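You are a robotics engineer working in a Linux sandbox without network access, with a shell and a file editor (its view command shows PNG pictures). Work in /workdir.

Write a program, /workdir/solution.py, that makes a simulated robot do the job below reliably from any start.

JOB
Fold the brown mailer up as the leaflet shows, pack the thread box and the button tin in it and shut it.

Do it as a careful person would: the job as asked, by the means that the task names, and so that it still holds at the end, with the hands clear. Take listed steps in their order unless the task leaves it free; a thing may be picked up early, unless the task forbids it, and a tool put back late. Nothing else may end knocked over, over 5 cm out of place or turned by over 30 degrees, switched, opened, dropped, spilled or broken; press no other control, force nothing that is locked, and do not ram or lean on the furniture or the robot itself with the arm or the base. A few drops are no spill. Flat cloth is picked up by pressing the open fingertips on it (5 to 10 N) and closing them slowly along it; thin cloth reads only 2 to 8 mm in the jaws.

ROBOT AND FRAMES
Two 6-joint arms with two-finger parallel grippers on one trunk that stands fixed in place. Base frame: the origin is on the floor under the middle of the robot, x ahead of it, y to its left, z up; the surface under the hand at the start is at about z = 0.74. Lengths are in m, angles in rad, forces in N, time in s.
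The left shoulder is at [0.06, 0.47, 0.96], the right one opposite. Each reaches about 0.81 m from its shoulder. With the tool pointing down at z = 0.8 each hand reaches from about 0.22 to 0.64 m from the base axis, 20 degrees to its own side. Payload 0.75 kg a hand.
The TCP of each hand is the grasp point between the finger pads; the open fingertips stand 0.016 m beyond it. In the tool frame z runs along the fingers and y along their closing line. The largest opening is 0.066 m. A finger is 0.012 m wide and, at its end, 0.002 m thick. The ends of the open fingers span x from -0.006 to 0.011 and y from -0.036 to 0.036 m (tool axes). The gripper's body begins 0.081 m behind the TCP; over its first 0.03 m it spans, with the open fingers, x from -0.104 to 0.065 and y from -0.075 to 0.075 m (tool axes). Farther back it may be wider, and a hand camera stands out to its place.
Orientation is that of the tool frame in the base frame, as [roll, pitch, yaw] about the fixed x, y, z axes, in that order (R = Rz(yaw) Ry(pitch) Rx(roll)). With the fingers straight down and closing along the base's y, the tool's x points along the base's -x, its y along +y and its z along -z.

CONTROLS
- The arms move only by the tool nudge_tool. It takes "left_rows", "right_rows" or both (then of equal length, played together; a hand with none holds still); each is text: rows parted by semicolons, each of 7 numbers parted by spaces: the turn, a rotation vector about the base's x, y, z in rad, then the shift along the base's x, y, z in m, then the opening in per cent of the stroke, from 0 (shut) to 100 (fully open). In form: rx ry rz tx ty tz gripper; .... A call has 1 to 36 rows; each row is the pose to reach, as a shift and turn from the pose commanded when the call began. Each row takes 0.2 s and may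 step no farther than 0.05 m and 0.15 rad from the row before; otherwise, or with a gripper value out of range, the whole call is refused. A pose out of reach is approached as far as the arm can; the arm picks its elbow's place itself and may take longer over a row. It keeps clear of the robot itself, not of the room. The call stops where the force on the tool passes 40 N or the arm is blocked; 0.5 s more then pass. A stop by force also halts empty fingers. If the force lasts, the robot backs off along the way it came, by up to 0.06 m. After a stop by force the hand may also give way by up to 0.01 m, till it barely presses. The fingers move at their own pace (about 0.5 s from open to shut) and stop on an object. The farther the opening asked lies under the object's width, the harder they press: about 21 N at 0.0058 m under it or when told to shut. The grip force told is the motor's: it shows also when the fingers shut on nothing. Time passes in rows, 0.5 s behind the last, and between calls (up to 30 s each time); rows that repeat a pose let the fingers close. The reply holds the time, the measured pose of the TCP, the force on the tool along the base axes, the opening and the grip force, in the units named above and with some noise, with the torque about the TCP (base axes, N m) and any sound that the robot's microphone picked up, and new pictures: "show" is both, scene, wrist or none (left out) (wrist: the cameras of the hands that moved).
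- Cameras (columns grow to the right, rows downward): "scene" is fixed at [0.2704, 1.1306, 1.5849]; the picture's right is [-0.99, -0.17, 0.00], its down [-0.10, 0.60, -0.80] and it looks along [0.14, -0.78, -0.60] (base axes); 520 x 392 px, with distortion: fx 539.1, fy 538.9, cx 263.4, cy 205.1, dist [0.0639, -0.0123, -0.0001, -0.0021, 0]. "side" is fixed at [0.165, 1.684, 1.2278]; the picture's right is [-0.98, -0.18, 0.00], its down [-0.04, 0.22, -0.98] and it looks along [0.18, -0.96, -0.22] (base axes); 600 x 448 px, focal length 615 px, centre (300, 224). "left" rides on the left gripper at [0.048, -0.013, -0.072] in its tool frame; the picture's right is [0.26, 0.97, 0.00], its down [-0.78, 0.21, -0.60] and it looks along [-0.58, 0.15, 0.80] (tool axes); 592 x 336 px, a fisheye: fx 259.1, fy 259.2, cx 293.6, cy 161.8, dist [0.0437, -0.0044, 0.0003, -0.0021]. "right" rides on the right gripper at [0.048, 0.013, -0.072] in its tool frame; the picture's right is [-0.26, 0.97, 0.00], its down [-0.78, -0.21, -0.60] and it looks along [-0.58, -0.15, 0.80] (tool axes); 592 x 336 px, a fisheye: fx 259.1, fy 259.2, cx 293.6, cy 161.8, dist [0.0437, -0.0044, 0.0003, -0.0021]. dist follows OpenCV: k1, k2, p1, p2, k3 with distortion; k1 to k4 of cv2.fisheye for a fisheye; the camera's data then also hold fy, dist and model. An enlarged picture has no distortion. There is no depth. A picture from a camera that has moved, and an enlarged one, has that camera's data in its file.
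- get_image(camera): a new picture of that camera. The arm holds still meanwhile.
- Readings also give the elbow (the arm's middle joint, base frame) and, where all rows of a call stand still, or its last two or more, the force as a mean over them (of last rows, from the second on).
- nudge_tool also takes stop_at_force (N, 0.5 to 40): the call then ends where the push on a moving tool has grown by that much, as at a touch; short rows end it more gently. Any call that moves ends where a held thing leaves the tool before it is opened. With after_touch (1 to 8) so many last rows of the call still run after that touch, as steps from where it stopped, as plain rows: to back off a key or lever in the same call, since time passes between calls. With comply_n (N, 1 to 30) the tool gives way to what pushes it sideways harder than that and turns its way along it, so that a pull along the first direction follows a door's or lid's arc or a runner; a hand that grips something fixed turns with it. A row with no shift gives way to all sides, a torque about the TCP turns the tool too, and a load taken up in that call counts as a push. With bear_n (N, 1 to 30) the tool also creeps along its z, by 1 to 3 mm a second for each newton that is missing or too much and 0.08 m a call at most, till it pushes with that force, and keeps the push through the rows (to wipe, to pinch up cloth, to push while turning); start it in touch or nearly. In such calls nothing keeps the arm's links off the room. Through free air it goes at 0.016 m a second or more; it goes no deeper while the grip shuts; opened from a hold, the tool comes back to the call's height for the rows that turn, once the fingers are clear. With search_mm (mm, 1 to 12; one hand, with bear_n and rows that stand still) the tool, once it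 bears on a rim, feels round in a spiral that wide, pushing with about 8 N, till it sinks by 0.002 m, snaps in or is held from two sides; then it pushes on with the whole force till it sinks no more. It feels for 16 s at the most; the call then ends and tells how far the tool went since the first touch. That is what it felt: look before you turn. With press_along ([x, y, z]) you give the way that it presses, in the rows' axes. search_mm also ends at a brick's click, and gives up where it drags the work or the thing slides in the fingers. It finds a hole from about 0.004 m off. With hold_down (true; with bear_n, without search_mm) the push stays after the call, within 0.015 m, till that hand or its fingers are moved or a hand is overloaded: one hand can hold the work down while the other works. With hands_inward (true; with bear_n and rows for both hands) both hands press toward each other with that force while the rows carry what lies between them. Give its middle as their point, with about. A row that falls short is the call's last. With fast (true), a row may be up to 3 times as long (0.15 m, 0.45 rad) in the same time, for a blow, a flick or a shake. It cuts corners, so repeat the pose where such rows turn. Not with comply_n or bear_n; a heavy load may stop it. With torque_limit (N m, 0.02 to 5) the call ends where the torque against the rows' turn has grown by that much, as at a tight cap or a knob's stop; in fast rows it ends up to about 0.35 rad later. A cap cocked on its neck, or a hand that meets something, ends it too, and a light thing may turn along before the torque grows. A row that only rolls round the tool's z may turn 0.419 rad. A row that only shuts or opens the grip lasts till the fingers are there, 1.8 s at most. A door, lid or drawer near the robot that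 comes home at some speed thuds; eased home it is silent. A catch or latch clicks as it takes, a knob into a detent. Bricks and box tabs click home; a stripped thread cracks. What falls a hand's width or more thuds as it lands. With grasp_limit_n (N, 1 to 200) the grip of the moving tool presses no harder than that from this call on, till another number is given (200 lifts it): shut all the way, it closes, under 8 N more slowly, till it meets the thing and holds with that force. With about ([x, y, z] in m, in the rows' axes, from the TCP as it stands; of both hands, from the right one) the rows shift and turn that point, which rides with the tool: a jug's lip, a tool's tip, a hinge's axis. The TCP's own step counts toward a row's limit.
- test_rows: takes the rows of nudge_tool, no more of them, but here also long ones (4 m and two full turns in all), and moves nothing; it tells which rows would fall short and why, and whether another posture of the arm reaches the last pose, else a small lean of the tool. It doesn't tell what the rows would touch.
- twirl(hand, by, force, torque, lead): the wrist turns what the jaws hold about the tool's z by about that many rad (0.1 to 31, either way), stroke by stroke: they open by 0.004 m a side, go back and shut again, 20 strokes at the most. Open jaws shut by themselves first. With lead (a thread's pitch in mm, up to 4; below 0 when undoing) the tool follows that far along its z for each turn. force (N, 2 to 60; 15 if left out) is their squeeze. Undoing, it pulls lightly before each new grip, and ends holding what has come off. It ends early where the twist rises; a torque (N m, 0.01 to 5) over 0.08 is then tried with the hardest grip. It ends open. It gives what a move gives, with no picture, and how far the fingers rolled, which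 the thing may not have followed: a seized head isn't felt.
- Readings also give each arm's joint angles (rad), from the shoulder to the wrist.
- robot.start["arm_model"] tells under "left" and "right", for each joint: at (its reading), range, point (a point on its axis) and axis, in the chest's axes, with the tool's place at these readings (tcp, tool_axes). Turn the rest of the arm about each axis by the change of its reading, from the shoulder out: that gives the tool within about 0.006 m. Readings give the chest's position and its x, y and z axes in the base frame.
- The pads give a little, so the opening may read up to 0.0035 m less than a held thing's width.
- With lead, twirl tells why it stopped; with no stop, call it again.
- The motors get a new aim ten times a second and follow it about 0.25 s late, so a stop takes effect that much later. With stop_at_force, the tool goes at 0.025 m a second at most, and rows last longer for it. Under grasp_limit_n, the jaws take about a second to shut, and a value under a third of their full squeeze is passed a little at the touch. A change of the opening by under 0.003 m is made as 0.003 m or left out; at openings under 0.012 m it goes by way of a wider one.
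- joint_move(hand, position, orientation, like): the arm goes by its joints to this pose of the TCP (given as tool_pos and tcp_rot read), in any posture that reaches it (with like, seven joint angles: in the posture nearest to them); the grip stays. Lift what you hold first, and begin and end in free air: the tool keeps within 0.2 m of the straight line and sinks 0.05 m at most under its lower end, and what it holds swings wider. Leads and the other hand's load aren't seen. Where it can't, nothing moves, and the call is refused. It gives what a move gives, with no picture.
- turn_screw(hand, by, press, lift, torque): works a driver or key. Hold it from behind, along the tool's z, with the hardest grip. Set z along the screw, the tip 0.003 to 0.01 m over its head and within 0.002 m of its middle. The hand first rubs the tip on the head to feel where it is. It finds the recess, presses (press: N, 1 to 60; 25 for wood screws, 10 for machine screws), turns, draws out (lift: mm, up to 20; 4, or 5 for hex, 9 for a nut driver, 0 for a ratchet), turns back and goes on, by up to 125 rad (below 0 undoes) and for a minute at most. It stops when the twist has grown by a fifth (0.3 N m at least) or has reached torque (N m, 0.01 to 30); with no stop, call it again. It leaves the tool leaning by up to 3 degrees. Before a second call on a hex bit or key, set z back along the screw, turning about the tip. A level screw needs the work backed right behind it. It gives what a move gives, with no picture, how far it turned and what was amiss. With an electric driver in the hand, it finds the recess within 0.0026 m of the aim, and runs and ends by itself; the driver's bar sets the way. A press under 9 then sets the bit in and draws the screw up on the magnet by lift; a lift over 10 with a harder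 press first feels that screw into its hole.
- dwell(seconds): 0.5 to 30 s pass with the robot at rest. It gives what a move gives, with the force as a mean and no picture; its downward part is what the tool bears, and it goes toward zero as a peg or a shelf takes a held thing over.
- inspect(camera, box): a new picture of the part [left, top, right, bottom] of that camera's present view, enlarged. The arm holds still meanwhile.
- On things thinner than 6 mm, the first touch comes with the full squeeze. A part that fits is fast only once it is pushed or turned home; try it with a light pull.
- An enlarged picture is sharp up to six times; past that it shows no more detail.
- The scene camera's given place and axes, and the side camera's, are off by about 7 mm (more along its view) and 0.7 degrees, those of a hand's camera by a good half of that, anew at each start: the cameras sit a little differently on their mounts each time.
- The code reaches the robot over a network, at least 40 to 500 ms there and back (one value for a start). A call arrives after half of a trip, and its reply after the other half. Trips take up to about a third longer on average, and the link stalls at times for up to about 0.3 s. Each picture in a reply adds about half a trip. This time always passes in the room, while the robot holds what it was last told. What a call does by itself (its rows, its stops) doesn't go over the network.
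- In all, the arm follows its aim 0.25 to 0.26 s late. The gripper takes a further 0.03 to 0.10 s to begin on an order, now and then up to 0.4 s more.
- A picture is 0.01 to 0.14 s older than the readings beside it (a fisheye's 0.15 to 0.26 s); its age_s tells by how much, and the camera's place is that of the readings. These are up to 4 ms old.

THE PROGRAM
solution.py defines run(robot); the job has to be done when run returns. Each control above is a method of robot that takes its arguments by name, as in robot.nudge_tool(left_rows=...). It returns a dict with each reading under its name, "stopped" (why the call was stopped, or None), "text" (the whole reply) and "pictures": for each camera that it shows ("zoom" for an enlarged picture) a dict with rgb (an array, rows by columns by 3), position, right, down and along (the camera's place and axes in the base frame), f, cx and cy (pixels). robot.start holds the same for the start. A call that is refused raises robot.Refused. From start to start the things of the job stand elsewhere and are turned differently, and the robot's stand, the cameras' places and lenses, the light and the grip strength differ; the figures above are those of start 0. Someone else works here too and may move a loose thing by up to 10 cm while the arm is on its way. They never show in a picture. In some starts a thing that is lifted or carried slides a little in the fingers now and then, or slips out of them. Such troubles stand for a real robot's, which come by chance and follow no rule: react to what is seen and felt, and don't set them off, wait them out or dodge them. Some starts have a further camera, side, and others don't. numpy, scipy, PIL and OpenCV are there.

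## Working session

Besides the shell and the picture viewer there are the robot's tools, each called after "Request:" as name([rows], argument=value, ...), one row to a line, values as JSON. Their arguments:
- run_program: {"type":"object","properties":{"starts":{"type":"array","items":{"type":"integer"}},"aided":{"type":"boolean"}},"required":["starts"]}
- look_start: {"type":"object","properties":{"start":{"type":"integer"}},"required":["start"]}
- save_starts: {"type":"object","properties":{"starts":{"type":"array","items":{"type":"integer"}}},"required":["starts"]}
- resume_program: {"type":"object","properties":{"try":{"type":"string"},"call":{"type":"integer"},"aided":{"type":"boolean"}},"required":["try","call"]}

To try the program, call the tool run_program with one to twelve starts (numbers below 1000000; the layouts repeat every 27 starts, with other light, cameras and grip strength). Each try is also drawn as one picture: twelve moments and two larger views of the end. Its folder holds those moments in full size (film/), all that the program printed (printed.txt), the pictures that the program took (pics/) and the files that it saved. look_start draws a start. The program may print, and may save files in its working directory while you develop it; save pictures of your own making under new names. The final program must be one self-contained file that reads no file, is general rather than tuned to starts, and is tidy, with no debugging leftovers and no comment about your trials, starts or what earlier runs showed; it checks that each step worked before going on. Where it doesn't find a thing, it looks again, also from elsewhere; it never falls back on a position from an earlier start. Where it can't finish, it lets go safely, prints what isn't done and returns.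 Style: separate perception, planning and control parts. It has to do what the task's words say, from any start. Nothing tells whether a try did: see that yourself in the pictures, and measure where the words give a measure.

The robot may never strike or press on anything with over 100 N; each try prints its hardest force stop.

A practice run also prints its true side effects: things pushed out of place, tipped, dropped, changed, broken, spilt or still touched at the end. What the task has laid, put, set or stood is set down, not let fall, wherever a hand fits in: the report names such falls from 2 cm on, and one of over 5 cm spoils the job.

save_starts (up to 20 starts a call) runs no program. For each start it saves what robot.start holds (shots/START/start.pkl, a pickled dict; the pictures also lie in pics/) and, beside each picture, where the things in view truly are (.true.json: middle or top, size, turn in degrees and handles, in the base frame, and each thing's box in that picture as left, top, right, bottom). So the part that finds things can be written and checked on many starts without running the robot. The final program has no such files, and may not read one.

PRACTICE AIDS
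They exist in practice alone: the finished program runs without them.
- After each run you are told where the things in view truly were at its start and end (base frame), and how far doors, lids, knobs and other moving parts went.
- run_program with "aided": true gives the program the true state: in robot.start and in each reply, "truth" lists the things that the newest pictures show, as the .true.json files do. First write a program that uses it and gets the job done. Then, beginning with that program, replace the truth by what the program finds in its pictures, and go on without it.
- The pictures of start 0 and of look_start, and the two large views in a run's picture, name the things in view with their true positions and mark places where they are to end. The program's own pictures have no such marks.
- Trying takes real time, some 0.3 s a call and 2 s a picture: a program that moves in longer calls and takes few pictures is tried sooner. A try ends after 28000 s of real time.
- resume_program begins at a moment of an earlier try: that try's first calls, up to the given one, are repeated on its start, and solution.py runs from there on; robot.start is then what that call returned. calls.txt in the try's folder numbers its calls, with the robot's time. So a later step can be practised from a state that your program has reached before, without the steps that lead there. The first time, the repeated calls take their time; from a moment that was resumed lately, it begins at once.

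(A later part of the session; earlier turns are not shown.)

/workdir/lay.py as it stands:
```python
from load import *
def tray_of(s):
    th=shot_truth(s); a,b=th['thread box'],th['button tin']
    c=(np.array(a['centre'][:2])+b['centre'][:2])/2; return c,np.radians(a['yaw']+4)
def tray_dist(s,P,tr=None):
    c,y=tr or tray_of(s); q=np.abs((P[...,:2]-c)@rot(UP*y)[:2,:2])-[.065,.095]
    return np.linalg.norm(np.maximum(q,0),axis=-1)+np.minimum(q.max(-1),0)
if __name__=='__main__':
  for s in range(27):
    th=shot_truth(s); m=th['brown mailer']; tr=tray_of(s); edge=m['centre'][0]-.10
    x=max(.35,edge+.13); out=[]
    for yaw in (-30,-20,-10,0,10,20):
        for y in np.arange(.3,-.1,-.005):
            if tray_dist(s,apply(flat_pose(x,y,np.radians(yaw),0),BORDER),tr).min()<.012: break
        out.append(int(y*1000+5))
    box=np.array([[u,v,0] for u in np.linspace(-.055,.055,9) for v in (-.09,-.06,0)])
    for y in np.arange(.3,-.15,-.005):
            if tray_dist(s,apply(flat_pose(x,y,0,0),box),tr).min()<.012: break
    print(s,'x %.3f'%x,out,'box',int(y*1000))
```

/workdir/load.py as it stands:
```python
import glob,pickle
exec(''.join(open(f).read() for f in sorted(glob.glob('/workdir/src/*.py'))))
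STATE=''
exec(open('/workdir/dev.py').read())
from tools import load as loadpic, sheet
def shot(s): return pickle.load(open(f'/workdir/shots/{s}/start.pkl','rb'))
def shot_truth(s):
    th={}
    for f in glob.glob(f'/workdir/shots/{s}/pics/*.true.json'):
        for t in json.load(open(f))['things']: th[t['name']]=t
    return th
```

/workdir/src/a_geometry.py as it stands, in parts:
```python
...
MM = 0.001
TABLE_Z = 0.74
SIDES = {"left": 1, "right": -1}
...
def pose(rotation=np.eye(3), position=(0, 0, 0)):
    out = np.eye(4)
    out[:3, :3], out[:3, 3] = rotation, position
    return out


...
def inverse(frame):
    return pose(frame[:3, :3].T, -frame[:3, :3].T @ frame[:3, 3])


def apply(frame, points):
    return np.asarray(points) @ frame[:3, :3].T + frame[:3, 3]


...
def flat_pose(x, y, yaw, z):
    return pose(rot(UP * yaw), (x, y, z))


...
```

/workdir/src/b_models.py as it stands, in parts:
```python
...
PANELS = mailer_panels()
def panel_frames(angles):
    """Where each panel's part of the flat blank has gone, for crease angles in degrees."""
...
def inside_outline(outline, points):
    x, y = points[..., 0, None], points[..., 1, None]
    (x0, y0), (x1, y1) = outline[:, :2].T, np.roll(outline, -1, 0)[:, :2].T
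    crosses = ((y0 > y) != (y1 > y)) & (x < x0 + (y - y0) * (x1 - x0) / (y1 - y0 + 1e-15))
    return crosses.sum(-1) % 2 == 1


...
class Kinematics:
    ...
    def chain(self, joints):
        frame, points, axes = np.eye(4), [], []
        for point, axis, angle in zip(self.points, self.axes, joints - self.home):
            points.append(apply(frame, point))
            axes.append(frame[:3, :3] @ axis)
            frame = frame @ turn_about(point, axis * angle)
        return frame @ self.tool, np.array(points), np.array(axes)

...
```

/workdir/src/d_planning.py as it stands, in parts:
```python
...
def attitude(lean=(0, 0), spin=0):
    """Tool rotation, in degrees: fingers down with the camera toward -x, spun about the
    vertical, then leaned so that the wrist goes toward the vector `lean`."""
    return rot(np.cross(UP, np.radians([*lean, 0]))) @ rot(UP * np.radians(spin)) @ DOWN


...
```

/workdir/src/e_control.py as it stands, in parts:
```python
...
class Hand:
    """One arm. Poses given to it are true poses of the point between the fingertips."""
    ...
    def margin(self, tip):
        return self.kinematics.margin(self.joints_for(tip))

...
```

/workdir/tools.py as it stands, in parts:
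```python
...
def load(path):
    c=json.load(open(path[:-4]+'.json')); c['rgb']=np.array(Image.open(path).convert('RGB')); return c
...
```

```bash
cd /workdir
cat > sim.py <<'E'
from load import *
from scipy.spatial import cKDTree, ConvexHull
def surf(V,step=3.):
    V=np.array(V,float); H=ConvexHull(V); out=[]
    for s in H.simplices:
        a,b,c=V[s]; n=int(max(np.linalg.norm(b-a),np.linalg.norm(c-a),np.linalg.norm(c-b))/step)+1
        out+=[a+(b-a)*i/n+(c-a)*j/n for i in range(n+1) for j in range(n+1-i)]
    P=np.array(out); _,k=np.unique(np.round(P/step*1.3),axis=0,return_index=True); return np.vstack([V,P[k]])
def slab(*levels): return [(x-2.5,y,-h) for h,xs,ys in levels for x in xs for y in ys]
FING=surf(slab((0,(-2.4,7.5),(.3,2.5)),(62,(-26,20),(6,27)),(86,(-20,16),(6,27))),2.)
BODY={'rail':surf(slab((86,(-27,27),(-76,76)),(116,(-27,27),(-76,76))),5),'motor':surf(slab((116,(-35,30),(-25,25)),(225,(-35,30),(-28,28))),7),
      'd405':surf(slab((113,(-110,-62),(-22,22)),(158,(-100,-30),(-22,22))),6)}
CAM={s:surf(slab((80,(40,66),(-13*k-12,-13*k+12)),(105,(27,62),(-13*k-12,-13*k+12))),5) for s,k in SIDES.items()}
def parts(side,tip,w):
    P={'f+':FING+[0,w/2,0],'f-':(FING+[0,w/2,0])*[1,-1,1],'cam':CAM[side],**BODY}
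    return {k:apply(tip,v*MM) for k,v in P.items()}
def arm_points(hand,q):
    _,pts,_=hand.kinematics.chain(q); return np.linspace(pts[2],pts[4],12)
def panel_dist(name,frame,P):
    q=apply(inverse(frame),P); o=PANELS[name].outline[:,:2]; a=o; d=np.roll(o,-1,0)-o
    t=np.clip(((q[:,None,:2]-a)*d).sum(-1)/(d*d).sum(-1),0,1); e=np.linalg.norm(q[:,None,:2]-a-t[...,None]*d,axis=-1).min(1)
    e=np.where(inside_outline(PANELS[name].outline,q),0,e); z=np.abs(q[:,2])-.0015
    return np.where(e>0,np.hypot(e,np.maximum(z,0)),z)
def platform_dist(P):
    return np.hypot(np.maximum(P[:,0]-.17,0),np.maximum(P[:,2]-.833,0)+np.maximum(.785-P[:,2],0)).min()
def contacts(side,tip,w,frame,angles,limit=6,skip=()):
    out={}; F=panel_frames(angles)
    for k,P in parts(side,tip,w).items():
        z=(P[:,2].min()-TABLE_Z)*1000
        if z<limit and k[0]!='f': out[k,'table']=z
        d=platform_dist(P)*1000
        if d<12: out[k,'PLAT']=d
        c=P.mean(0); r=np.linalg.norm(P-c,axis=1).max()
        for n in PANELS:
            if n in skip: continue
            f=frame@F[n]
            if panel_dist(n,f,c[None])[0]>r+limit*MM: continue
            d=panel_dist(n,f,P).min()*1000
            if d<limit: out[k,n]=d
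    return out
def hand_gap(a,b):
    A=np.vstack(list(parts(*a).values())); B=np.vstack(list(parts(*b).values()))
    return cKDTree(A).query(B[::2])[0].min()*1000
def sh(n): return ''.join(w[0] for w in n.split()).upper() if ' ' in n else n
def fmt(c): return ' '.join('%s/%s:%.0f'%(k,sh(n),d) for (k,n),d in c.items())
H={s:Hand(s,shot(20)) for s in SIDES}
def place(x,y,yaw=0): return flat_pose(x,y,np.radians(yaw),TABLE_Z+.0015)
E
cat > t.py <<'E'
from sim import *
R=H['right']; print(np.degrees(R.kinematics.limits),R.kinematics.upper,R.kinematics.fore,R.kinematics.wrist,R.kinematics.crook)
for y in (0.05,.10,.125,.15,.175):
  for x in (.32,.40):
    out=[]
    for dirn in (-90,-115,-140):
        ok=[]
        for lean in range(0,70,2):
            d=np.radians(dirn); T=pose(attitude((lean*np.cos(d),lean*np.sin(d)),dirn+180),(x,y,.745))
            if R.margin(T)>.05: ok.append(lean)
        rs=[]; 
        for l in ok:
            if rs and l==rs[-1][1]+2: rs[-1][1]=l
            else: rs.append([l,l])
        out.append(rs)
    print(x,y,out)
E
python3 t.py
```

```text
[[-175.  175.]
 [-104.   70.]
 [   2.  178.]
 [-175.  175.]
 [-105.  126.]
 [-175.  175.]] 0.3058571888970406 0.2999489789965495 [-0.  -0.  -0.2] 0.19599567984385452
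0.32 0.05 [[[0, 68]], [[0, 36]], [[0, 68]]]
0.4 0.05 [[[10, 68]], [[10, 68]], [[10, 68]]]
0.32 0.1 [[[12, 68]], [[10, 40]], [[12, 68]]]
0.4 0.1 [[[26, 68]], [[22, 46], [52, 68]], [[22, 68]]]
0.32 0.125 [[[18, 68]], [[18, 42], [52, 52]], [[20, 68]]]
0.4 0.125 [[[36, 68]], [[28, 46], [56, 68]], [[32, 68]]]
0.32 0.15 [[[26, 68]], [[24, 44], [54, 58]], [[28, 68]]]
0.4 0.15 [[], [[36, 50], [58, 68]], [[42, 68]]]
0.32 0.175 [[[36, 68]], [[32, 48], [58, 64]], [[40, 68]]]
0.4 0.175 [[], [[50, 52], [62, 66]], []]
```

```bash
cd /workdir && cat > t.py <<'E'
from sim import *
import itertools
R=H['right']
PL=[place(.365,.095),place(.365,.17,-20),place(.365,.20,0)]
P0=np.vstack([v for k,v in parts('right',np.eye(4),0).items()]); P0=P0[P0[:,2]<-.012][::7]
def clear(T,angs,names):
    P=apply(T,P0); return min(panel_dist(n,F[n],P).min() for F in angs for n in names)*1000
for tag,us,angs,names in (('back',(-40,-25),[panel_frames({'back':a}) for a in (90,108,125)],['back','lid','tuck','right wing','right back ear']),
     ('front',(25,38),[panel_frames({'back':90,'front':a}) for a in (60,80,100,125)],['back','lid','tuck','right wing','right back ear','front','right front ear'])):
  res=[]
  for u,lu,lv,spin in itertools.product(us,(-10,-20,-30,-38),(-15,-25,-35,-42),range(-120,220,30)):
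    if np.hypot(lu,lv)>50: continue
    T=pose(attitude((lu,lv),spin),np.array([u,-62,3])*MM); P=apply(T,P0)
    if P[:,2].min()<.004: continue
    m=[R.margin(p@T) if platform_dist(apply(p,P))>.008 else -2 for p in PL]
    if m[0]<0: continue
    res.append((round(clear(T,angs,names)),u,lu,lv,spin,np.round(m,2).tolist()))
  res.sort(reverse=True); print(tag)
  for r in res[:8]: print(r)
  for r in [r for r in res if r[-1][1]>0][:5]: print('  far',r)
E
time python3 t.py
```

```text
back
(21, -40, -38, -25, 0, [0.38, -2.0, 0.18])
(12, -25, -38, -25, 0, [0.36, 0.09, 0.17])
(12, -40, -30, -35, 0, [0.09, -2.0, 0.22])
(11, -40, -30, -25, 0, [0.24, 0.14, 0.2])
(10, -40, -30, -35, 30, [0.19, 0.21, 0.23])
(10, -40, -38, -15, -30, [0.34, -0.11, 0.09])
(9, -25, -30, -35, 30, [0.17, 0.22, 0.22])
(7, -25, -30, -25, 0, [0.23, 0.15, 0.19])
  far (12, -25, -38, -25, 0, [0.36, 0.09, 0.17])
  far (11, -40, -30, -25, 0, [0.24, 0.14, 0.2])
  far (10, -40, -30, -35, 30, [0.19, 0.21, 0.23])
  far (9, -25, -30, -35, 30, [0.17, 0.22, 0.22])
  far (7, -25, -30, -25, 0, [0.23, 0.15, 0.19])
front
(6, 25, -10, -35, 0, [0.24, 0.27, 0.12])
(6, 25, -10, -42, 180, [0.23, 0.07, 0.16])
(5, 25, -10, -35, 180, [0.13, 0.27, 0.13])
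(3, 38, -10, -35, 180, [0.14, 0.27, 0.1])
(3, 38, -10, -42, 180, [0.24, 0.06, 0.14])
(3, 38, -20, -35, 180, [0.02, 0.26, 0.15])
(3, 25, -10, -42, 0, [0.24, 0.06, 0.16])
(1, 25, -10, -25, 0, [0.37, 0.21, -0.01])
  far (6, 25, -10, -35, 0, [0.24, 0.27, 0.12])
  far (6, 25, -10, -42, 180, [0.23, 0.07, 0.16])
  far (5, 25, -10, -35, 180, [0.13, 0.27, 0.13])
  far (3, 38, -10, -35, 180, [0.14, 0.27, 0.1])
  far (3, 38, -10, -42, 180, [0.24, 0.06, 0.14])
real	0m9.814s
user	0m9.740s
sys	0m0.101s
```

```bash
cd /workdir && ls && wc -l src/*.py *.py
```

```text
an1.py
an2.py
an3.py
blank.py
build.py
cal1.pkl
dev.py
exp.py
fing.py
geo.py
kin.py
lay.py
lib0.py
load.py
pics
runs
shots
sim.py
solution.py
src
start0
t.py
tools.py
trk.py
v
   79 src/a_geometry.py
  167 src/b_models.py
  193 src/c_perception.py
   28 src/d_planning.py
  148 src/e_control.py
   72 src/f_job.py
   20 an1.py
   27 an2.py
   19 an3.py
   56 blank.py
   10 build.py
   55 dev.py
   14 exp.py
   53 fing.py
   21 geo.py
   25 kin.py
   19 lay.py
   35 lib0.py
   11 load.py
   47 sim.py
  758 solution.py
   20 t.py
   26 tools.py
    9 trk.py
 1912 total
```

```bash
cd /workdir && cat src/a_geometry.py src/b_models.py src/d_planning.py
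```

```text
"""Fold a roll-end mailer, pack the thread box and the button tin in it and shut it."""
import cv2
import numpy as np
from scipy.ndimage import map_coordinates
from scipy.optimize import least_squares
from scipy.spatial.transform import Rotation

# ---------------------------------------------------------------- geometry

MM = 0.001
TABLE_Z = 0.74
SIDES = {"left": 1, "right": -1}
UP = np.array([0.0, 0.0, 1.0])


class Failure(Exception):
    """A step of the job could not be done."""


def unit(v):
    v = np.asarray(v, float)
    return v / np.linalg.norm(v, axis=-1, keepdims=True)


def rot(vector):
    """Rotation matrix of a rotation vector."""
    x, y, z = vector
    angle = np.sqrt(x * x + y * y + z * z)
    if angle < 1e-12:
        return np.eye(3)
    k = np.array([[0, -z, y], [z, 0, -x], [-y, x, 0]]) / angle
    return np.eye(3) + np.sin(angle) * k + (1 - np.cos(angle)) * (k @ k)


def rotvec(matrix):
    return Rotation.from_matrix(matrix).as_rotvec()


def pose(rotation=np.eye(3), position=(0, 0, 0)):
    out = np.eye(4)
    out[:3, :3], out[:3, 3] = rotation, position
    return out


def twist(x):
    """Pose from a rotation vector followed by a shift."""
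    return pose(rot(x[:3]), x[3:6])


def inverse(frame):
    return pose(frame[:3, :3].T, -frame[:3, :3].T @ frame[:3, 3])


def apply(frame, points):
    return np.asarray(points) @ frame[:3, :3].T + frame[:3, 3]


def turn_about(point, vector):
    rotation = rot(vector)
    return pose(rotation, point - rotation @ point)


def shifted(frame, shift):
    return pose(frame[:3, :3], frame[:3, 3] + shift)


def between(a, b, part):
    turn = rotvec(b[:3, :3] @ a[:3, :3].T)
    return pose(rot(turn * part) @ a[:3, :3], a[:3, 3] + (b[:3, 3] - a[:3, 3]) * part)


def flat_pose(x, y, yaw, z):
    return pose(rot(UP * yaw), (x, y, z))


def wrap(angle):
    return (angle + np.pi) % (2 * np.pi) - np.pi


# ---------------------------------------------------------------- models

CARD = 3 * MM
OPENING = 0.066
TIP = np.array([2.5, 0, 17]) * MM  # middle between the fingertips, in the tool frame


class Panel:
    """A stiff panel of the blank. The mailer's frame has its origin in the middle of the
    floor panel, x toward the lid and y to the left; a positive angle folds a panel up."""

    def __init__(self, parent, pivot, outward, outline, creases):
        self.parent = parent
        self.pivot = np.append(pivot, 0) * MM
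        self.outward = np.append(outward, 0).astype(float)
        self.axis = np.cross(self.outward, UP)
        self.outline = np.c_[outline, np.zeros(len(outline))] * MM
        self.creases = creases  # indices of the outline's sides that are no cut edges


def mailer_panels():
    def both(half):
        return half + [(x, -y) for x, y in half[::-1]]

    def across(half):
        return half + [(-x, y) for x, y in half[::-1]]

    panels = {
        "floor": Panel(None, (0, 0), (0, 0), both([(-51.5, 88.2), (51.5, 88.2)]), {0, 1, 2, 3}),
        "front": Panel("floor", (-51.5, 0), (-1, 0),
                       both([(-101, 3), (-104, 8), (-110.5, 10), (-110.5, 85.5), (-51.5, 85.5)]), {3, 4, 5}),
        "back": Panel("floor", (51.5, 0), (1, 0), both([(51.5, 85.5), (110.4, 85.5)]), {0, 1, 2, 3}),
        "lid": Panel("back", (110.4, 0), (1, 0), both([(110.4, 77.5), (210.2, 77.5)]), {0, 1, 2, 3}),
        "tuck": Panel("lid", (210.2, 0), (1, 0),
                      both([(210.2, 72.7), (241, 72.6), (249.5, 70.9), (256.4, 66), (261.2, 59), (262.9, 51)]), {11}),
    }
    ear = [(55, 84.8), (55, 128.5), (58.5, 132), (93, 132), (107, 108), (108.5, 84.8)]
    wing = [(113.5, 76.8), (113.8, 83), (119.6, 97.3), (135, 112.8), (155, 126.6), (186, 126.6), (203.7, 76.8)]
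    for side, s in SIDES.items():
        def add(name, parent, y, outline, creases):
            panels[f"{side} {name}"] = Panel(parent, (0, s * y), (0, s), [(a, s * b) for a, b in outline], creases)

        add("outer", "floor", 88.2, across([(53, 88.2), (53, 147.2)]), {1, 3})
        add("top", f"{side} outer", 147.2, across([(49, 147.2), (49, 154.2)]), {1, 3})
        add("inner", f"{side} top", 154.2, across([(49, 154.2), (46, 211.3), (10, 211.3), (10, 214.3)]), {2, 3, 4, 7})
        add("front ear", "front", 84.8, [(-a, b) for a, b in ear], {5})
        add("back ear", "back", 84.8, ear, {5})
        add("wing", "lid", 76.8, wing, {6})
    return panels


PANELS = mailer_panels()


def panel_frames(angles):
    """Where each panel's part of the flat blank has gone, for crease angles in degrees."""
    frames = {}
    for name, panel in PANELS.items():
        if panel.parent is None:
            frames[name] = np.eye(4)
        else:
            turn = turn_about(panel.pivot, panel.axis * np.radians(angles.get(name, 0.0)))
            frames[name] = frames[panel.parent] @ turn
    return frames


def cut_edge_samples(spacing=4 * MM):
    """Points along the cut edges of the flat blank, their outward normals and their panels."""
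    points, normals, names = [], [], []
    for name, panel in PANELS.items():
        ring = panel.outline
        sense = np.sign(np.cross(ring, np.roll(ring, -1, 0))[:, 2].sum())
        for i, (a, b) in enumerate(zip(ring, np.roll(ring, -1, 0))):
            count = int(np.linalg.norm(b - a) / spacing)
            if i in panel.creases or count < 2:
                continue
            points += [a + (b - a) * (k + 0.5) / count for k in range(count)]
            normals += [sense * np.cross(unit(b - a), UP)] * count
            names += [name] * count
    return np.array(points), np.array(normals), np.array(names)


def inside_outline(outline, points):
    x, y = points[..., 0, None], points[..., 1, None]
    (x0, y0), (x1, y1) = outline[:, :2].T, np.roll(outline, -1, 0)[:, :2].T
    crosses = ((y0 > y) != (y1 > y)) & (x < x0 + (y - y0) * (x1 - x0) / (y1 - y0 + 1e-15))
    return crosses.sum(-1) % 2 == 1


def blank_border():
    """Samples of the flat blank's outer border, on its upper face."""
    points, normals, _ = cut_edge_samples()
    free = ~np.any([inside_outline(p.outline, points + 5 * MM * normals) for p in PANELS.values()], axis=0)
    return points[free] + UP * CARD / 2, normals[free]


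def finger_border():
    """Points and tangents of the open fingers' ends, as the hand's own camera sees them."""
    near, far, outer = np.array([[7.5, 33.3, 17.2], [-2.4, 33.3, 17.2], [7.5, 35.5, 17.2]]) * MM
    up_outer, up_far = np.array([0.208, 0.41, -1]), np.array([-0.348, 0.093, -1])
    rise, part = np.arange(3, 36, 2)[:, None] * MM, np.linspace(0.2, 0.8, 6)[:, None]
    points = np.vstack([outer + rise * up_outer, near + part * (far - near), far + rise * up_far])
    tangents = unit(np.vstack([0 * rise - up_outer, 0 * part + far - near, 0 * rise + up_far]))
    mirror = np.array([1, -1, 1])
    return np.vstack([points, points * mirror]), np.vstack([tangents, -tangents * mirror])


class Kinematics:
    """One arm's six joints. Poses are those of the TCP as the motors read it."""

    JOINTS = [0, 1, 3, 4, 5, 6]

    def __init__(self, start, side):
        model = start["arm_model"][side]
        axes, origin = np.array(start["chest axes"]), np.array(start["chest position"])
        self.home = np.array(model["at"])[self.JOINTS]
        self.limits = np.array(model["range"])[self.JOINTS]
        self.points = np.array(model["point"])[self.JOINTS] @ axes + origin
        self.axes = unit(np.array(model["axis"])[self.JOINTS] @ axes)
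        rotation = Rotation.from_matrix((np.array(model["tool_axes"]) @ axes).T).as_matrix()
        self.tool = pose(rotation, np.array(model["tcp"]) @ axes + origin)
        self.upright, self.points, self.axes = self.chain(np.zeros(6))
        self.tool, self.home = self.upright, np.zeros(6)
        self.shoulder, elbow, wrist = self.points[[1, 2, 4]]
        self.upper, self.fore = np.linalg.norm(elbow - self.shoulder), np.linalg.norm(wrist - elbow)
        self.crook = np.arctan2(*(elbow - self.shoulder)[[0, 2]])
        self.wrist = apply(inverse(self.upright), wrist)

    def chain(self, joints):
        frame, points, axes = np.eye(4), [], []
        for point, axis, angle in zip(self.points, self.axes, joints - self.home):
            points.append(apply(frame, point))
            axes.append(frame[:3, :3] @ axis)
            frame = frame @ turn_about(point, axis * angle)
        return frame @ self.tool, np.array(points), np.array(axes)

    def forward(self, joints):
        return self.chain(joints)[0]

    def jacobian(self, joints):
        tool, points, axes = self.chain(joints)
        return np.vstack([np.cross(axes, tool[:3, 3] - points).T, axes.T])

    def solve(self, tool):
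        """Joint angles for a pose, elbow up and wrist bent down; None if it is too far."""
        reach = apply(tool, self.wrist) - self.shoulder
        span = np.linalg.norm(reach)
        if not 0.1 < span < self.upper + self.fore - 2 * MM:
            return None
        azimuth, dip = np.arctan2(reach[1], reach[0]), np.arccos(reach[2] / span)
        upper = dip - np.arccos((self.upper ** 2 + span ** 2 - self.fore ** 2) / (2 * self.upper * span))
        fore = dip + np.arccos((self.fore ** 2 + span ** 2 - self.upper ** 2) / (2 * self.fore * span))
        rest = (rot(UP * azimuth) @ rot([0, fore, 0])).T @ tool[:3, :3] @ self.upright[:3, :3].T
        roll, bend = np.arctan2(rest[1, 2], rest[0, 2]), np.arccos(np.clip(rest[2, 2], -1, 1))
        spin = np.arctan2(rest[2, 1], -rest[2, 0])
        sense = np.sign(self.axes[:, 2])
        return np.array([sense[0] * azimuth, upper - self.crook, fore - upper + self.crook,
                         sense[3] * roll, bend, sense[5] * spin])

    def margin(self, joints):
        """How far a posture is from the joints' ends and from a straight wrist or elbow."""
        if joints is None:
            return -1.0
        ends = min((joints - self.limits[:, 0]).min(), (self.limits[:, 1] - joints).min())
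        return min(ends, joints[4] - 0.08, joints[2] - self.crook - 0.15)


# ---------------------------------------------------------------- planning

DOWN = np.diag([-1.0, 1.0, -1.0])


def attitude(lean=(0, 0), spin=0):
    """Tool rotation, in degrees: fingers down with the camera toward -x, spun about the
    vertical, then leaned so that the wrist goes toward the vector `lean`."""
    return rot(np.cross(UP, np.radians([*lean, 0]))) @ rot(UP * np.radians(spin)) @ DOWN


def survey_poses(hand, mailer):
    """Poses that show the blank to a hand's camera from differing postures."""
    spot = apply(mailer, [0.03, 0.03 * SIDES[hand.side], 0])
    way = spot - hand.kinematics.shoulder
    facing = rot(UP * np.arctan2(way[1], way[0]))
    poses = []
    for back, aside, spin, distance in [(10, 0, 0, 0.14), (35, -20, 60, 0.12), (0, 15, 100, 0.11),
                                        (35, 0, 0, 0.09), (30, 25, -50, 0.12), (5, -20, -100, 0.11)]:
        for more in range(0, 60, 5):
            rotation = facing @ attitude((-back - more, aside), spin)
            tip = pose(rotation, spot - rotation[:, 2] * (distance + more * MM))
            if hand.margin(tip) > 0.1 and tip[2, 3] > TABLE_Z + 0.06:
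                poses.append(tip)
                break
    return poses
```

```bash
cd /workdir && cat src/e_control.py src/f_job.py dev.py build.py load.py
```

```text
# ---------------------------------------------------------------- control

FRICTION = np.array([3, 13, 11, 6, 8, 8]) * 1e-3  # how far each joint trails its command, rad
ROW_TIME = 0.2


class Hand:
    """One arm. Poses given to it are true poses of the point between the fingertips."""

    def __init__(self, side, start):
        self.side = side
        self.kinematics = Kinematics(start, side)
        self.offsets, self.trim, self.heading = np.zeros(6), np.zeros(6), np.zeros(6)
        self.read(start)
        self.aim, self.grip = self.joints.copy(), 100.0
        self.told_mount = inverse(self.kinematics.forward(self.joints)) @ Picture(start["pictures"][side]).told
        self.mount = self.seen_mount = self.told_mount
        self.mount_weight = np.diag(1 / MOUNT_SPREAD)
        self.command = self.kinematics.forward(self.joints + self.sag(self.joints))

    def read(self, reply):
        self.joints = np.array(reply[f"{self.side}_joint angles"])[Kinematics.JOINTS]
        self.width = reply[f"{self.side}_gripper_width"]
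        self.force = np.array(reply[f"{self.side}_ft_force"])

    def tip_at(self, joints):
        return self.kinematics.forward(joints + self.offsets) @ pose(position=TIP)

    def joints_for(self, tip):
        joints = self.kinematics.solve(tip @ pose(position=-TIP))
        return None if joints is None else joints - self.offsets

    def margin(self, tip):
        return self.kinematics.margin(self.joints_for(tip))

    @property
    def tip(self):
        return self.tip_at(self.joints)

    @property
    def goal(self):
        return self.tip_at(self.aim)

    @property
    def camera(self):
        return self.kinematics.forward(self.joints + self.offsets) @ self.mount

    def sag(self, joints):
        """What to add to the joints' command against their sagging under the arm's weight."""
        upper, fore = np.sin(joints[1] + self.kinematics.crook), np.sin(joints[1] + joints[2])
        return -np.array([0, 0.012 * upper + 0.009 * fore, 0.007 * fore, 0, 0, 0])

    def command_for(self, joints):
        """Take `joints` as the next aim; the pose to command for it, leading each joint by its friction."""
        self.heading = np.clip(self.heading + (joints - self.aim) / 0.003, -1, 1)
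        self.aim = joints
        return self.kinematics.forward(joints + self.sag(joints) + self.trim + FRICTION * self.heading)

    def line(self, tips, speed=0.1):
        """Joint angles, row by row, along straight lines through the poses."""
        rows, last = [], self.goal
        for tip in tips:
            turn = np.linalg.norm(rotvec(tip[:3, :3] @ last[:3, :3].T))
            way = max(np.linalg.norm(tip[:3, 3] - last[:3, 3]), turn * 0.1)
            count = max(1, int(np.ceil(max(way / (speed * ROW_TIME), turn / 0.1) - 0.01)))
            rows += [self.joints_for(between(last, tip, (k + 1) / count)) for k in range(count)]
            last = tip
        if min(self.kinematics.margin(joints) for joints in rows) < 0:
            raise Failure(f"the {self.side} hand cannot reach {np.round(last[:3, 3], 3)}")
        return rows

    def swing(self, tip):
        """Joint angles, row by row, on the joints' direct way to a pose."""
        if self.margin(tip) < 0:
            raise Failure(f"the {self.side} hand cannot reach {np.round(tip[:3, 3], 3)}")
        change = self.joints_for(tip) - self.aim
        rates = [self.kinematics.jacobian(self.aim + part * change) @ change for part in np.linspace(0, 1, 5)]
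        count = int(max(max(np.linalg.norm(r[:3]) / 0.033, np.linalg.norm(r[3:]) / 0.11) for r in rates)) + 1
        return [self.aim + change * (k + 1) / count for k in range(count)]


class Arms:
    """Both arms and the cameras."""

    def __init__(self, robot):
        self.robot = robot
        self.hands = {side: Hand(side, robot.start) for side in SIDES}
        self.left, self.right = self.hands["left"], self.hands["right"]
        self.fixed = {name: np.eye(4) for name in ("scene", "side") if name in robot.start["pictures"]}
        self.reply = None

    def take(self, reply):
        self.reply = reply
        for hand in self.hands.values():
            hand.read(reply)

    def anchor(self, hand):
        """Make the commanded pose known by giving it outright."""
        hand.command = hand.command_for(hand.aim)
        self.take(self.robot.joint_move(hand=hand.side, position=hand.command[:3, 3].tolist(),
                                        orientation=Rotation.from_matrix(hand.command[:3, :3]).as_euler("xyz").tolist(),
                                        like=np.insert(hand.aim, 2, 0.0).tolist()))

    def play(self, paths, **options):
        """Run rows of joint angles; `paths` maps hands to their rows."""
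        count = max(len(path) for path in paths.values())
        for first in range(0, count, 36):
            rows = {}
            for hand, path in paths.items():
                begin, text = hand.command, []
                for k in range(first, min(first + 36, count)):
                    hand.command = hand.command_for(path[min(k, len(path) - 1)])
                    turn = rotvec(hand.command[:3, :3] @ begin[:3, :3].T)
                    text.append(" ".join(f"{x:.6f}" for x in (*turn, *(hand.command - begin)[:3, 3], hand.grip)))
                rows[f"{hand.side}_rows"] = ";".join(text)
            self.take(self.robot.nudge_tool(**rows, **options))
            if self.reply["stopped"] or "out of reach" in self.reply["text"]:
                raise Failure(f"a move fell short: {self.reply['stopped'] or self.reply['text'].split('out of reach')[1][:150]}")

    def move(self, hand, *tips, speed=0.1, **options):
        self.play({hand: hand.line(tips, speed)}, **options)

    def swing(self, hand, tip):
        self.play({hand: hand.swing(tip)})

    def set_grip(self, hand, width, **options):
        hand.grip = float(np.clip(100 * width / OPENING, 0, 100))
        self.play({hand: [hand.aim] * 3}, **options)

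    def settle(self, hand, tolerance=1.2 * MM):
        """In free air, trim the command until the hand is where it is aimed."""
        for _ in range(3):
            miss = hand.aim - hand.joints
            if np.linalg.norm((hand.tip - hand.goal)[:3, 3]) < tolerance:
                break
            hand.trim += np.clip(miss, -0.02, 0.02)
            self.play({hand: [hand.aim] * 2})

    def look(self, name):
        picture = Picture(self.robot.get_image(camera=name)["pictures"][name])
        if name in self.hands:
            hand = self.hands[name]
            picture.frame = hand.camera
        else:
            picture.frame = picture.told @ self.fixed[name]
        return picture


# ---------------------------------------------------------------- the job

class Mailer:
    """What is known of the mailer: its place and its creases' angles."""

    def __init__(self, frame):
        self.frame, self.angles = frame, {}

    def tool(self, point, lean=(0, 0), spin=0, finger=0.0):
        """A tool pose from a point in mm and an attitude in the mailer's frame; the point
        is that of the spot `finger` mm along the closing line from between the fingertips."""
        return self.frame @ pose(attitude(lean, spin), np.asarray(point, float) * MM) @ pose(position=(0, -finger * MM, 0))


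class Job:
    def __init__(self, robot):
        self.arms = Arms(robot)
        self.mailer = None

    def rest_pose(self, hand):
        s = SIDES[hand.side]
        return pose(attitude(spin=-30 * s), (0.34, 0.33 * s, 0.98))

    def survey(self):
        arms = self.arms
        pictures = [Picture(arms.robot.start["pictures"][name]) for name in ("scene", "left", "right")]
        frame, _ = search_blank(pictures, (0.35, 0.1), 0.25, np.radians(np.arange(-60, 61, 4)))
        for hand, picture in zip(arms.hands.values(), pictures[1:]):
            found = find_mount(picture, hand.mount)
            hand.seen_mount, hand.mount_weight = found
            hand.mount = hand.seen_mount
            arms.anchor(hand)
        arms.play({hand: hand.swing(self.rest_pose(hand)) for hand in arms.hands.values()})
        views = []
        for hand in arms.hands.values():
            for tip in survey_poses(hand, frame):
                arms.play({hand: hand.swing(tip) + [hand.joints_for(tip)] * 2})
                picture = arms.look(hand.side)
                yaw = rotvec(frame[:3, :3])[2]
                near, score = search_blank([picture], frame[:2, 3], 0.05, yaw + np.radians(np.arange(-9, 10, 3)))
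                fit = fit_blank(picture, near)
                if fit is not None:
                    views.append((hand.side, hand.joints.copy(), 0, *fit))
            arms.swing(hand, self.rest_pose(hand))
        (frame,), misses = calibrate(arms.hands, views, [frame])
        print(frame[:3, 3] * 1000, np.degrees(rotvec(frame[:3, :3])), misses)
        self.mailer = Mailer(frame)
        for name in arms.fixed:
            picture = arms.look(name)
            near, _ = search_blank([picture], frame[:2, 3], 0.04, rotvec(frame[:3, :3])[2] + np.radians([-2, 0, 2]))
            fit = fit_blank(picture, near)
            if fit is not None:
                arms.fixed[name] = inverse(picture.told) @ frame @ fit[0]

    def locate_blank(self, hand, reach=0.05):
        frame, picture = self.mailer.frame, self.arms.look(hand.side)
        near, _ = search_blank([picture], frame[:2, 3], reach, rotvec(frame[:3, :3])[2] + np.radians(np.arange(-12, 13, 3)))
        seen = picture.frame @ inverse(fit_blank(picture, near)[0])
        self.mailer.frame = flat_pose(*seen[:2, 3], rotvec(seen[:3, :3])[2], frame[2, 3])

    def slide_blank(self, target):
        arms, hand, mailer = self.arms, self.arms.left, self.mailer
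        spot = (20, 20)
        arms.swing(hand, mailer.tool((*spot, 70)))
        arms.move(hand, mailer.tool((*spot, 12)), mailer.tool((*spot, -5)), speed=0.04)
        mailer.frame = target
        arms.move(hand, mailer.tool((*spot, -5)), speed=0.03)
        arms.move(hand, mailer.tool((*spot, 15)), speed=0.04)
        arms.move(hand, mailer.tool((*spot, 120)))
        self.locate_blank(hand)


# ---- development harness
import pickle, zlib, base64, json
np.set_printoptions(precision=1, suppress=True, linewidth=200)
class Spy:
    def __init__(s, robot, calls=0): s._r=robot; s.start=robot.start; s.Refused=robot.Refused; s.calls=calls; s.log=[]; s.truth={}; s.arms=None; s._t(robot.start)
    def _t(s,r):
        for t in r.get('truth',[]): s.truth[t['name'].replace('brown mailer ','')]=dict(t,call=s.calls)
    def __getattr__(s,n):
        f=getattr(s._r,n)
        def g(**kw):
            r=f(**kw); s.calls+=1; s._t(r)
            e=dict(call=s.calls,fn=n,kw={k:v for k,v in kw.items() if not k.endswith('rows')},moved=[k[:-5] for k in kw if k.endswith('rows')],r={k:v for k,v in r.items() if k!='pictures'})
            if s.arms: e['hands']={k:dict(aim=h.aim.copy(),cmd=h.command.copy(),heading=h.heading.copy(),trim=h.trim.copy(),offsets=h.offsets.copy(),mount=h.mount.copy(),joints=h.joints.copy()) for k,h in s.arms.hands.items()}
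            s.log.append(e)
            if 'text' in r:
                for l in r['text'].split('\n'):
                    if any(w in l for w in('sound','click','thud','heard')): print('  [%d] %s'%(s.calls,l))
            return r
        return g
def dumpobj(o):
    if isinstance(o,(Hand,Kinematics,Arms)) or type(o).__name__ in('Job','Mailer','Good'):
        return ('@',type(o).__name__,{k:dumpobj(v) for k,v in o.__dict__.items() if k not in('robot','reply','left','right')})
    if isinstance(o,dict): return {k:dumpobj(v) for k,v in o.items()}
    if isinstance(o,Picture): return None
    return o
def loadobj(o):
    if isinstance(o,tuple) and len(o)==3 and isinstance(o[0],str) and o[0]=='@':
        x=object.__new__(globals()[o[1]]); x.__dict__.update({k:loadobj(v) for k,v in o[2].items()})
        if o[1]=='Arms': x.left,x.right=x.hands['left'],x.hands['right']
        return x
    if isinstance(o,dict): return {k:loadobj(v) for k,v in o.items()}
    return o
def checkpoint(job,name):
    sp=job.arms.robot; pickle.dump((sp.calls,dumpobj(job)),open(f'ck_{name}.pkl','wb')); print('CK',name,sp.calls)
def begin(robot):
    if STATE:
        calls,o=pickle.loads(zlib.decompress(base64.b64decode(STATE))); job=loadobj(o); sp=Spy(robot,calls); job.arms.robot=sp; job.arms.reply=None
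    else:
        sp=Spy(robot); job=Job(sp)
    sp.arms=job.arms; return job
def truth(job,cams=('scene',),names=None,tag=''):
    sp=job.arms.robot; c0=sp.calls
    for c in cams: sp.get_image(camera=c)
    out={k:t for k,t in sp.truth.items() if t['call']>c0}
    m=out.get('brown mailer')
    sh=lambda k:''.join(w[0] for w in k.split()).upper() if ' ' in k else k
    print('T[%d]'%sp.calls,tag,(m['centre'],m['yaw']+90,m['tilt']) if m else '',' '.join('%s=%.0f'%(sh(k),t['now']) for k,t in sorted(out.items()) if 'now' in t and (abs(t['now'])>.7 if names is None else k in names)))
    return out
def rel(job,hand):
    M=inverse(job.mailer.frame); return '%s tip %s goal %s F %s w %.1f'%(hand.side[0],apply(M,hand.tip[:3,3])*1000,apply(M,hand.goal[:3,3])*1000,M[:3,:3]@hand.force,hand.width*1000)
def run(robot):
    job=begin(robot)
    try: experiment(job)
    except Failure as e: print('FAILURE',e)
    finally: checkpoint(job,'end'); pickle.dump(job.arms.robot.log,open('log.pkl','wb'))
import sys,glob,zlib,base64,pickle
# build.py final | build.py exp.py [checkpoint.pkl]
src=''.join(open(f).read() for f in sorted(glob.glob('src/*.py')))
if sys.argv[1]!='final':
    st=''
    if len(sys.argv)>2:
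        b=open(sys.argv[2],'rb').read(); st=base64.b64encode(zlib.compress(b)).decode(); print('resume at call',pickle.loads(b)[0])
    src+='\nSTATE=%r\n'%st+open('dev.py').read()+open(sys.argv[1]).read()
compile(src,'solution.py','exec')
open('solution.py','w').write(src.rstrip()+'\n')
import glob,pickle
exec(''.join(open(f).read() for f in sorted(glob.glob('/workdir/src/*.py'))))
STATE=''
exec(open('/workdir/dev.py').read())
from tools import load as loadpic, sheet
def shot(s): return pickle.load(open(f'/workdir/shots/{s}/start.pkl','rb'))
def shot_truth(s):
    th={}
    for f in glob.glob(f'/workdir/shots/{s}/pics/*.true.json'):
        for t in json.load(open(f))['things']: th[t['name']]=t
    return th
```

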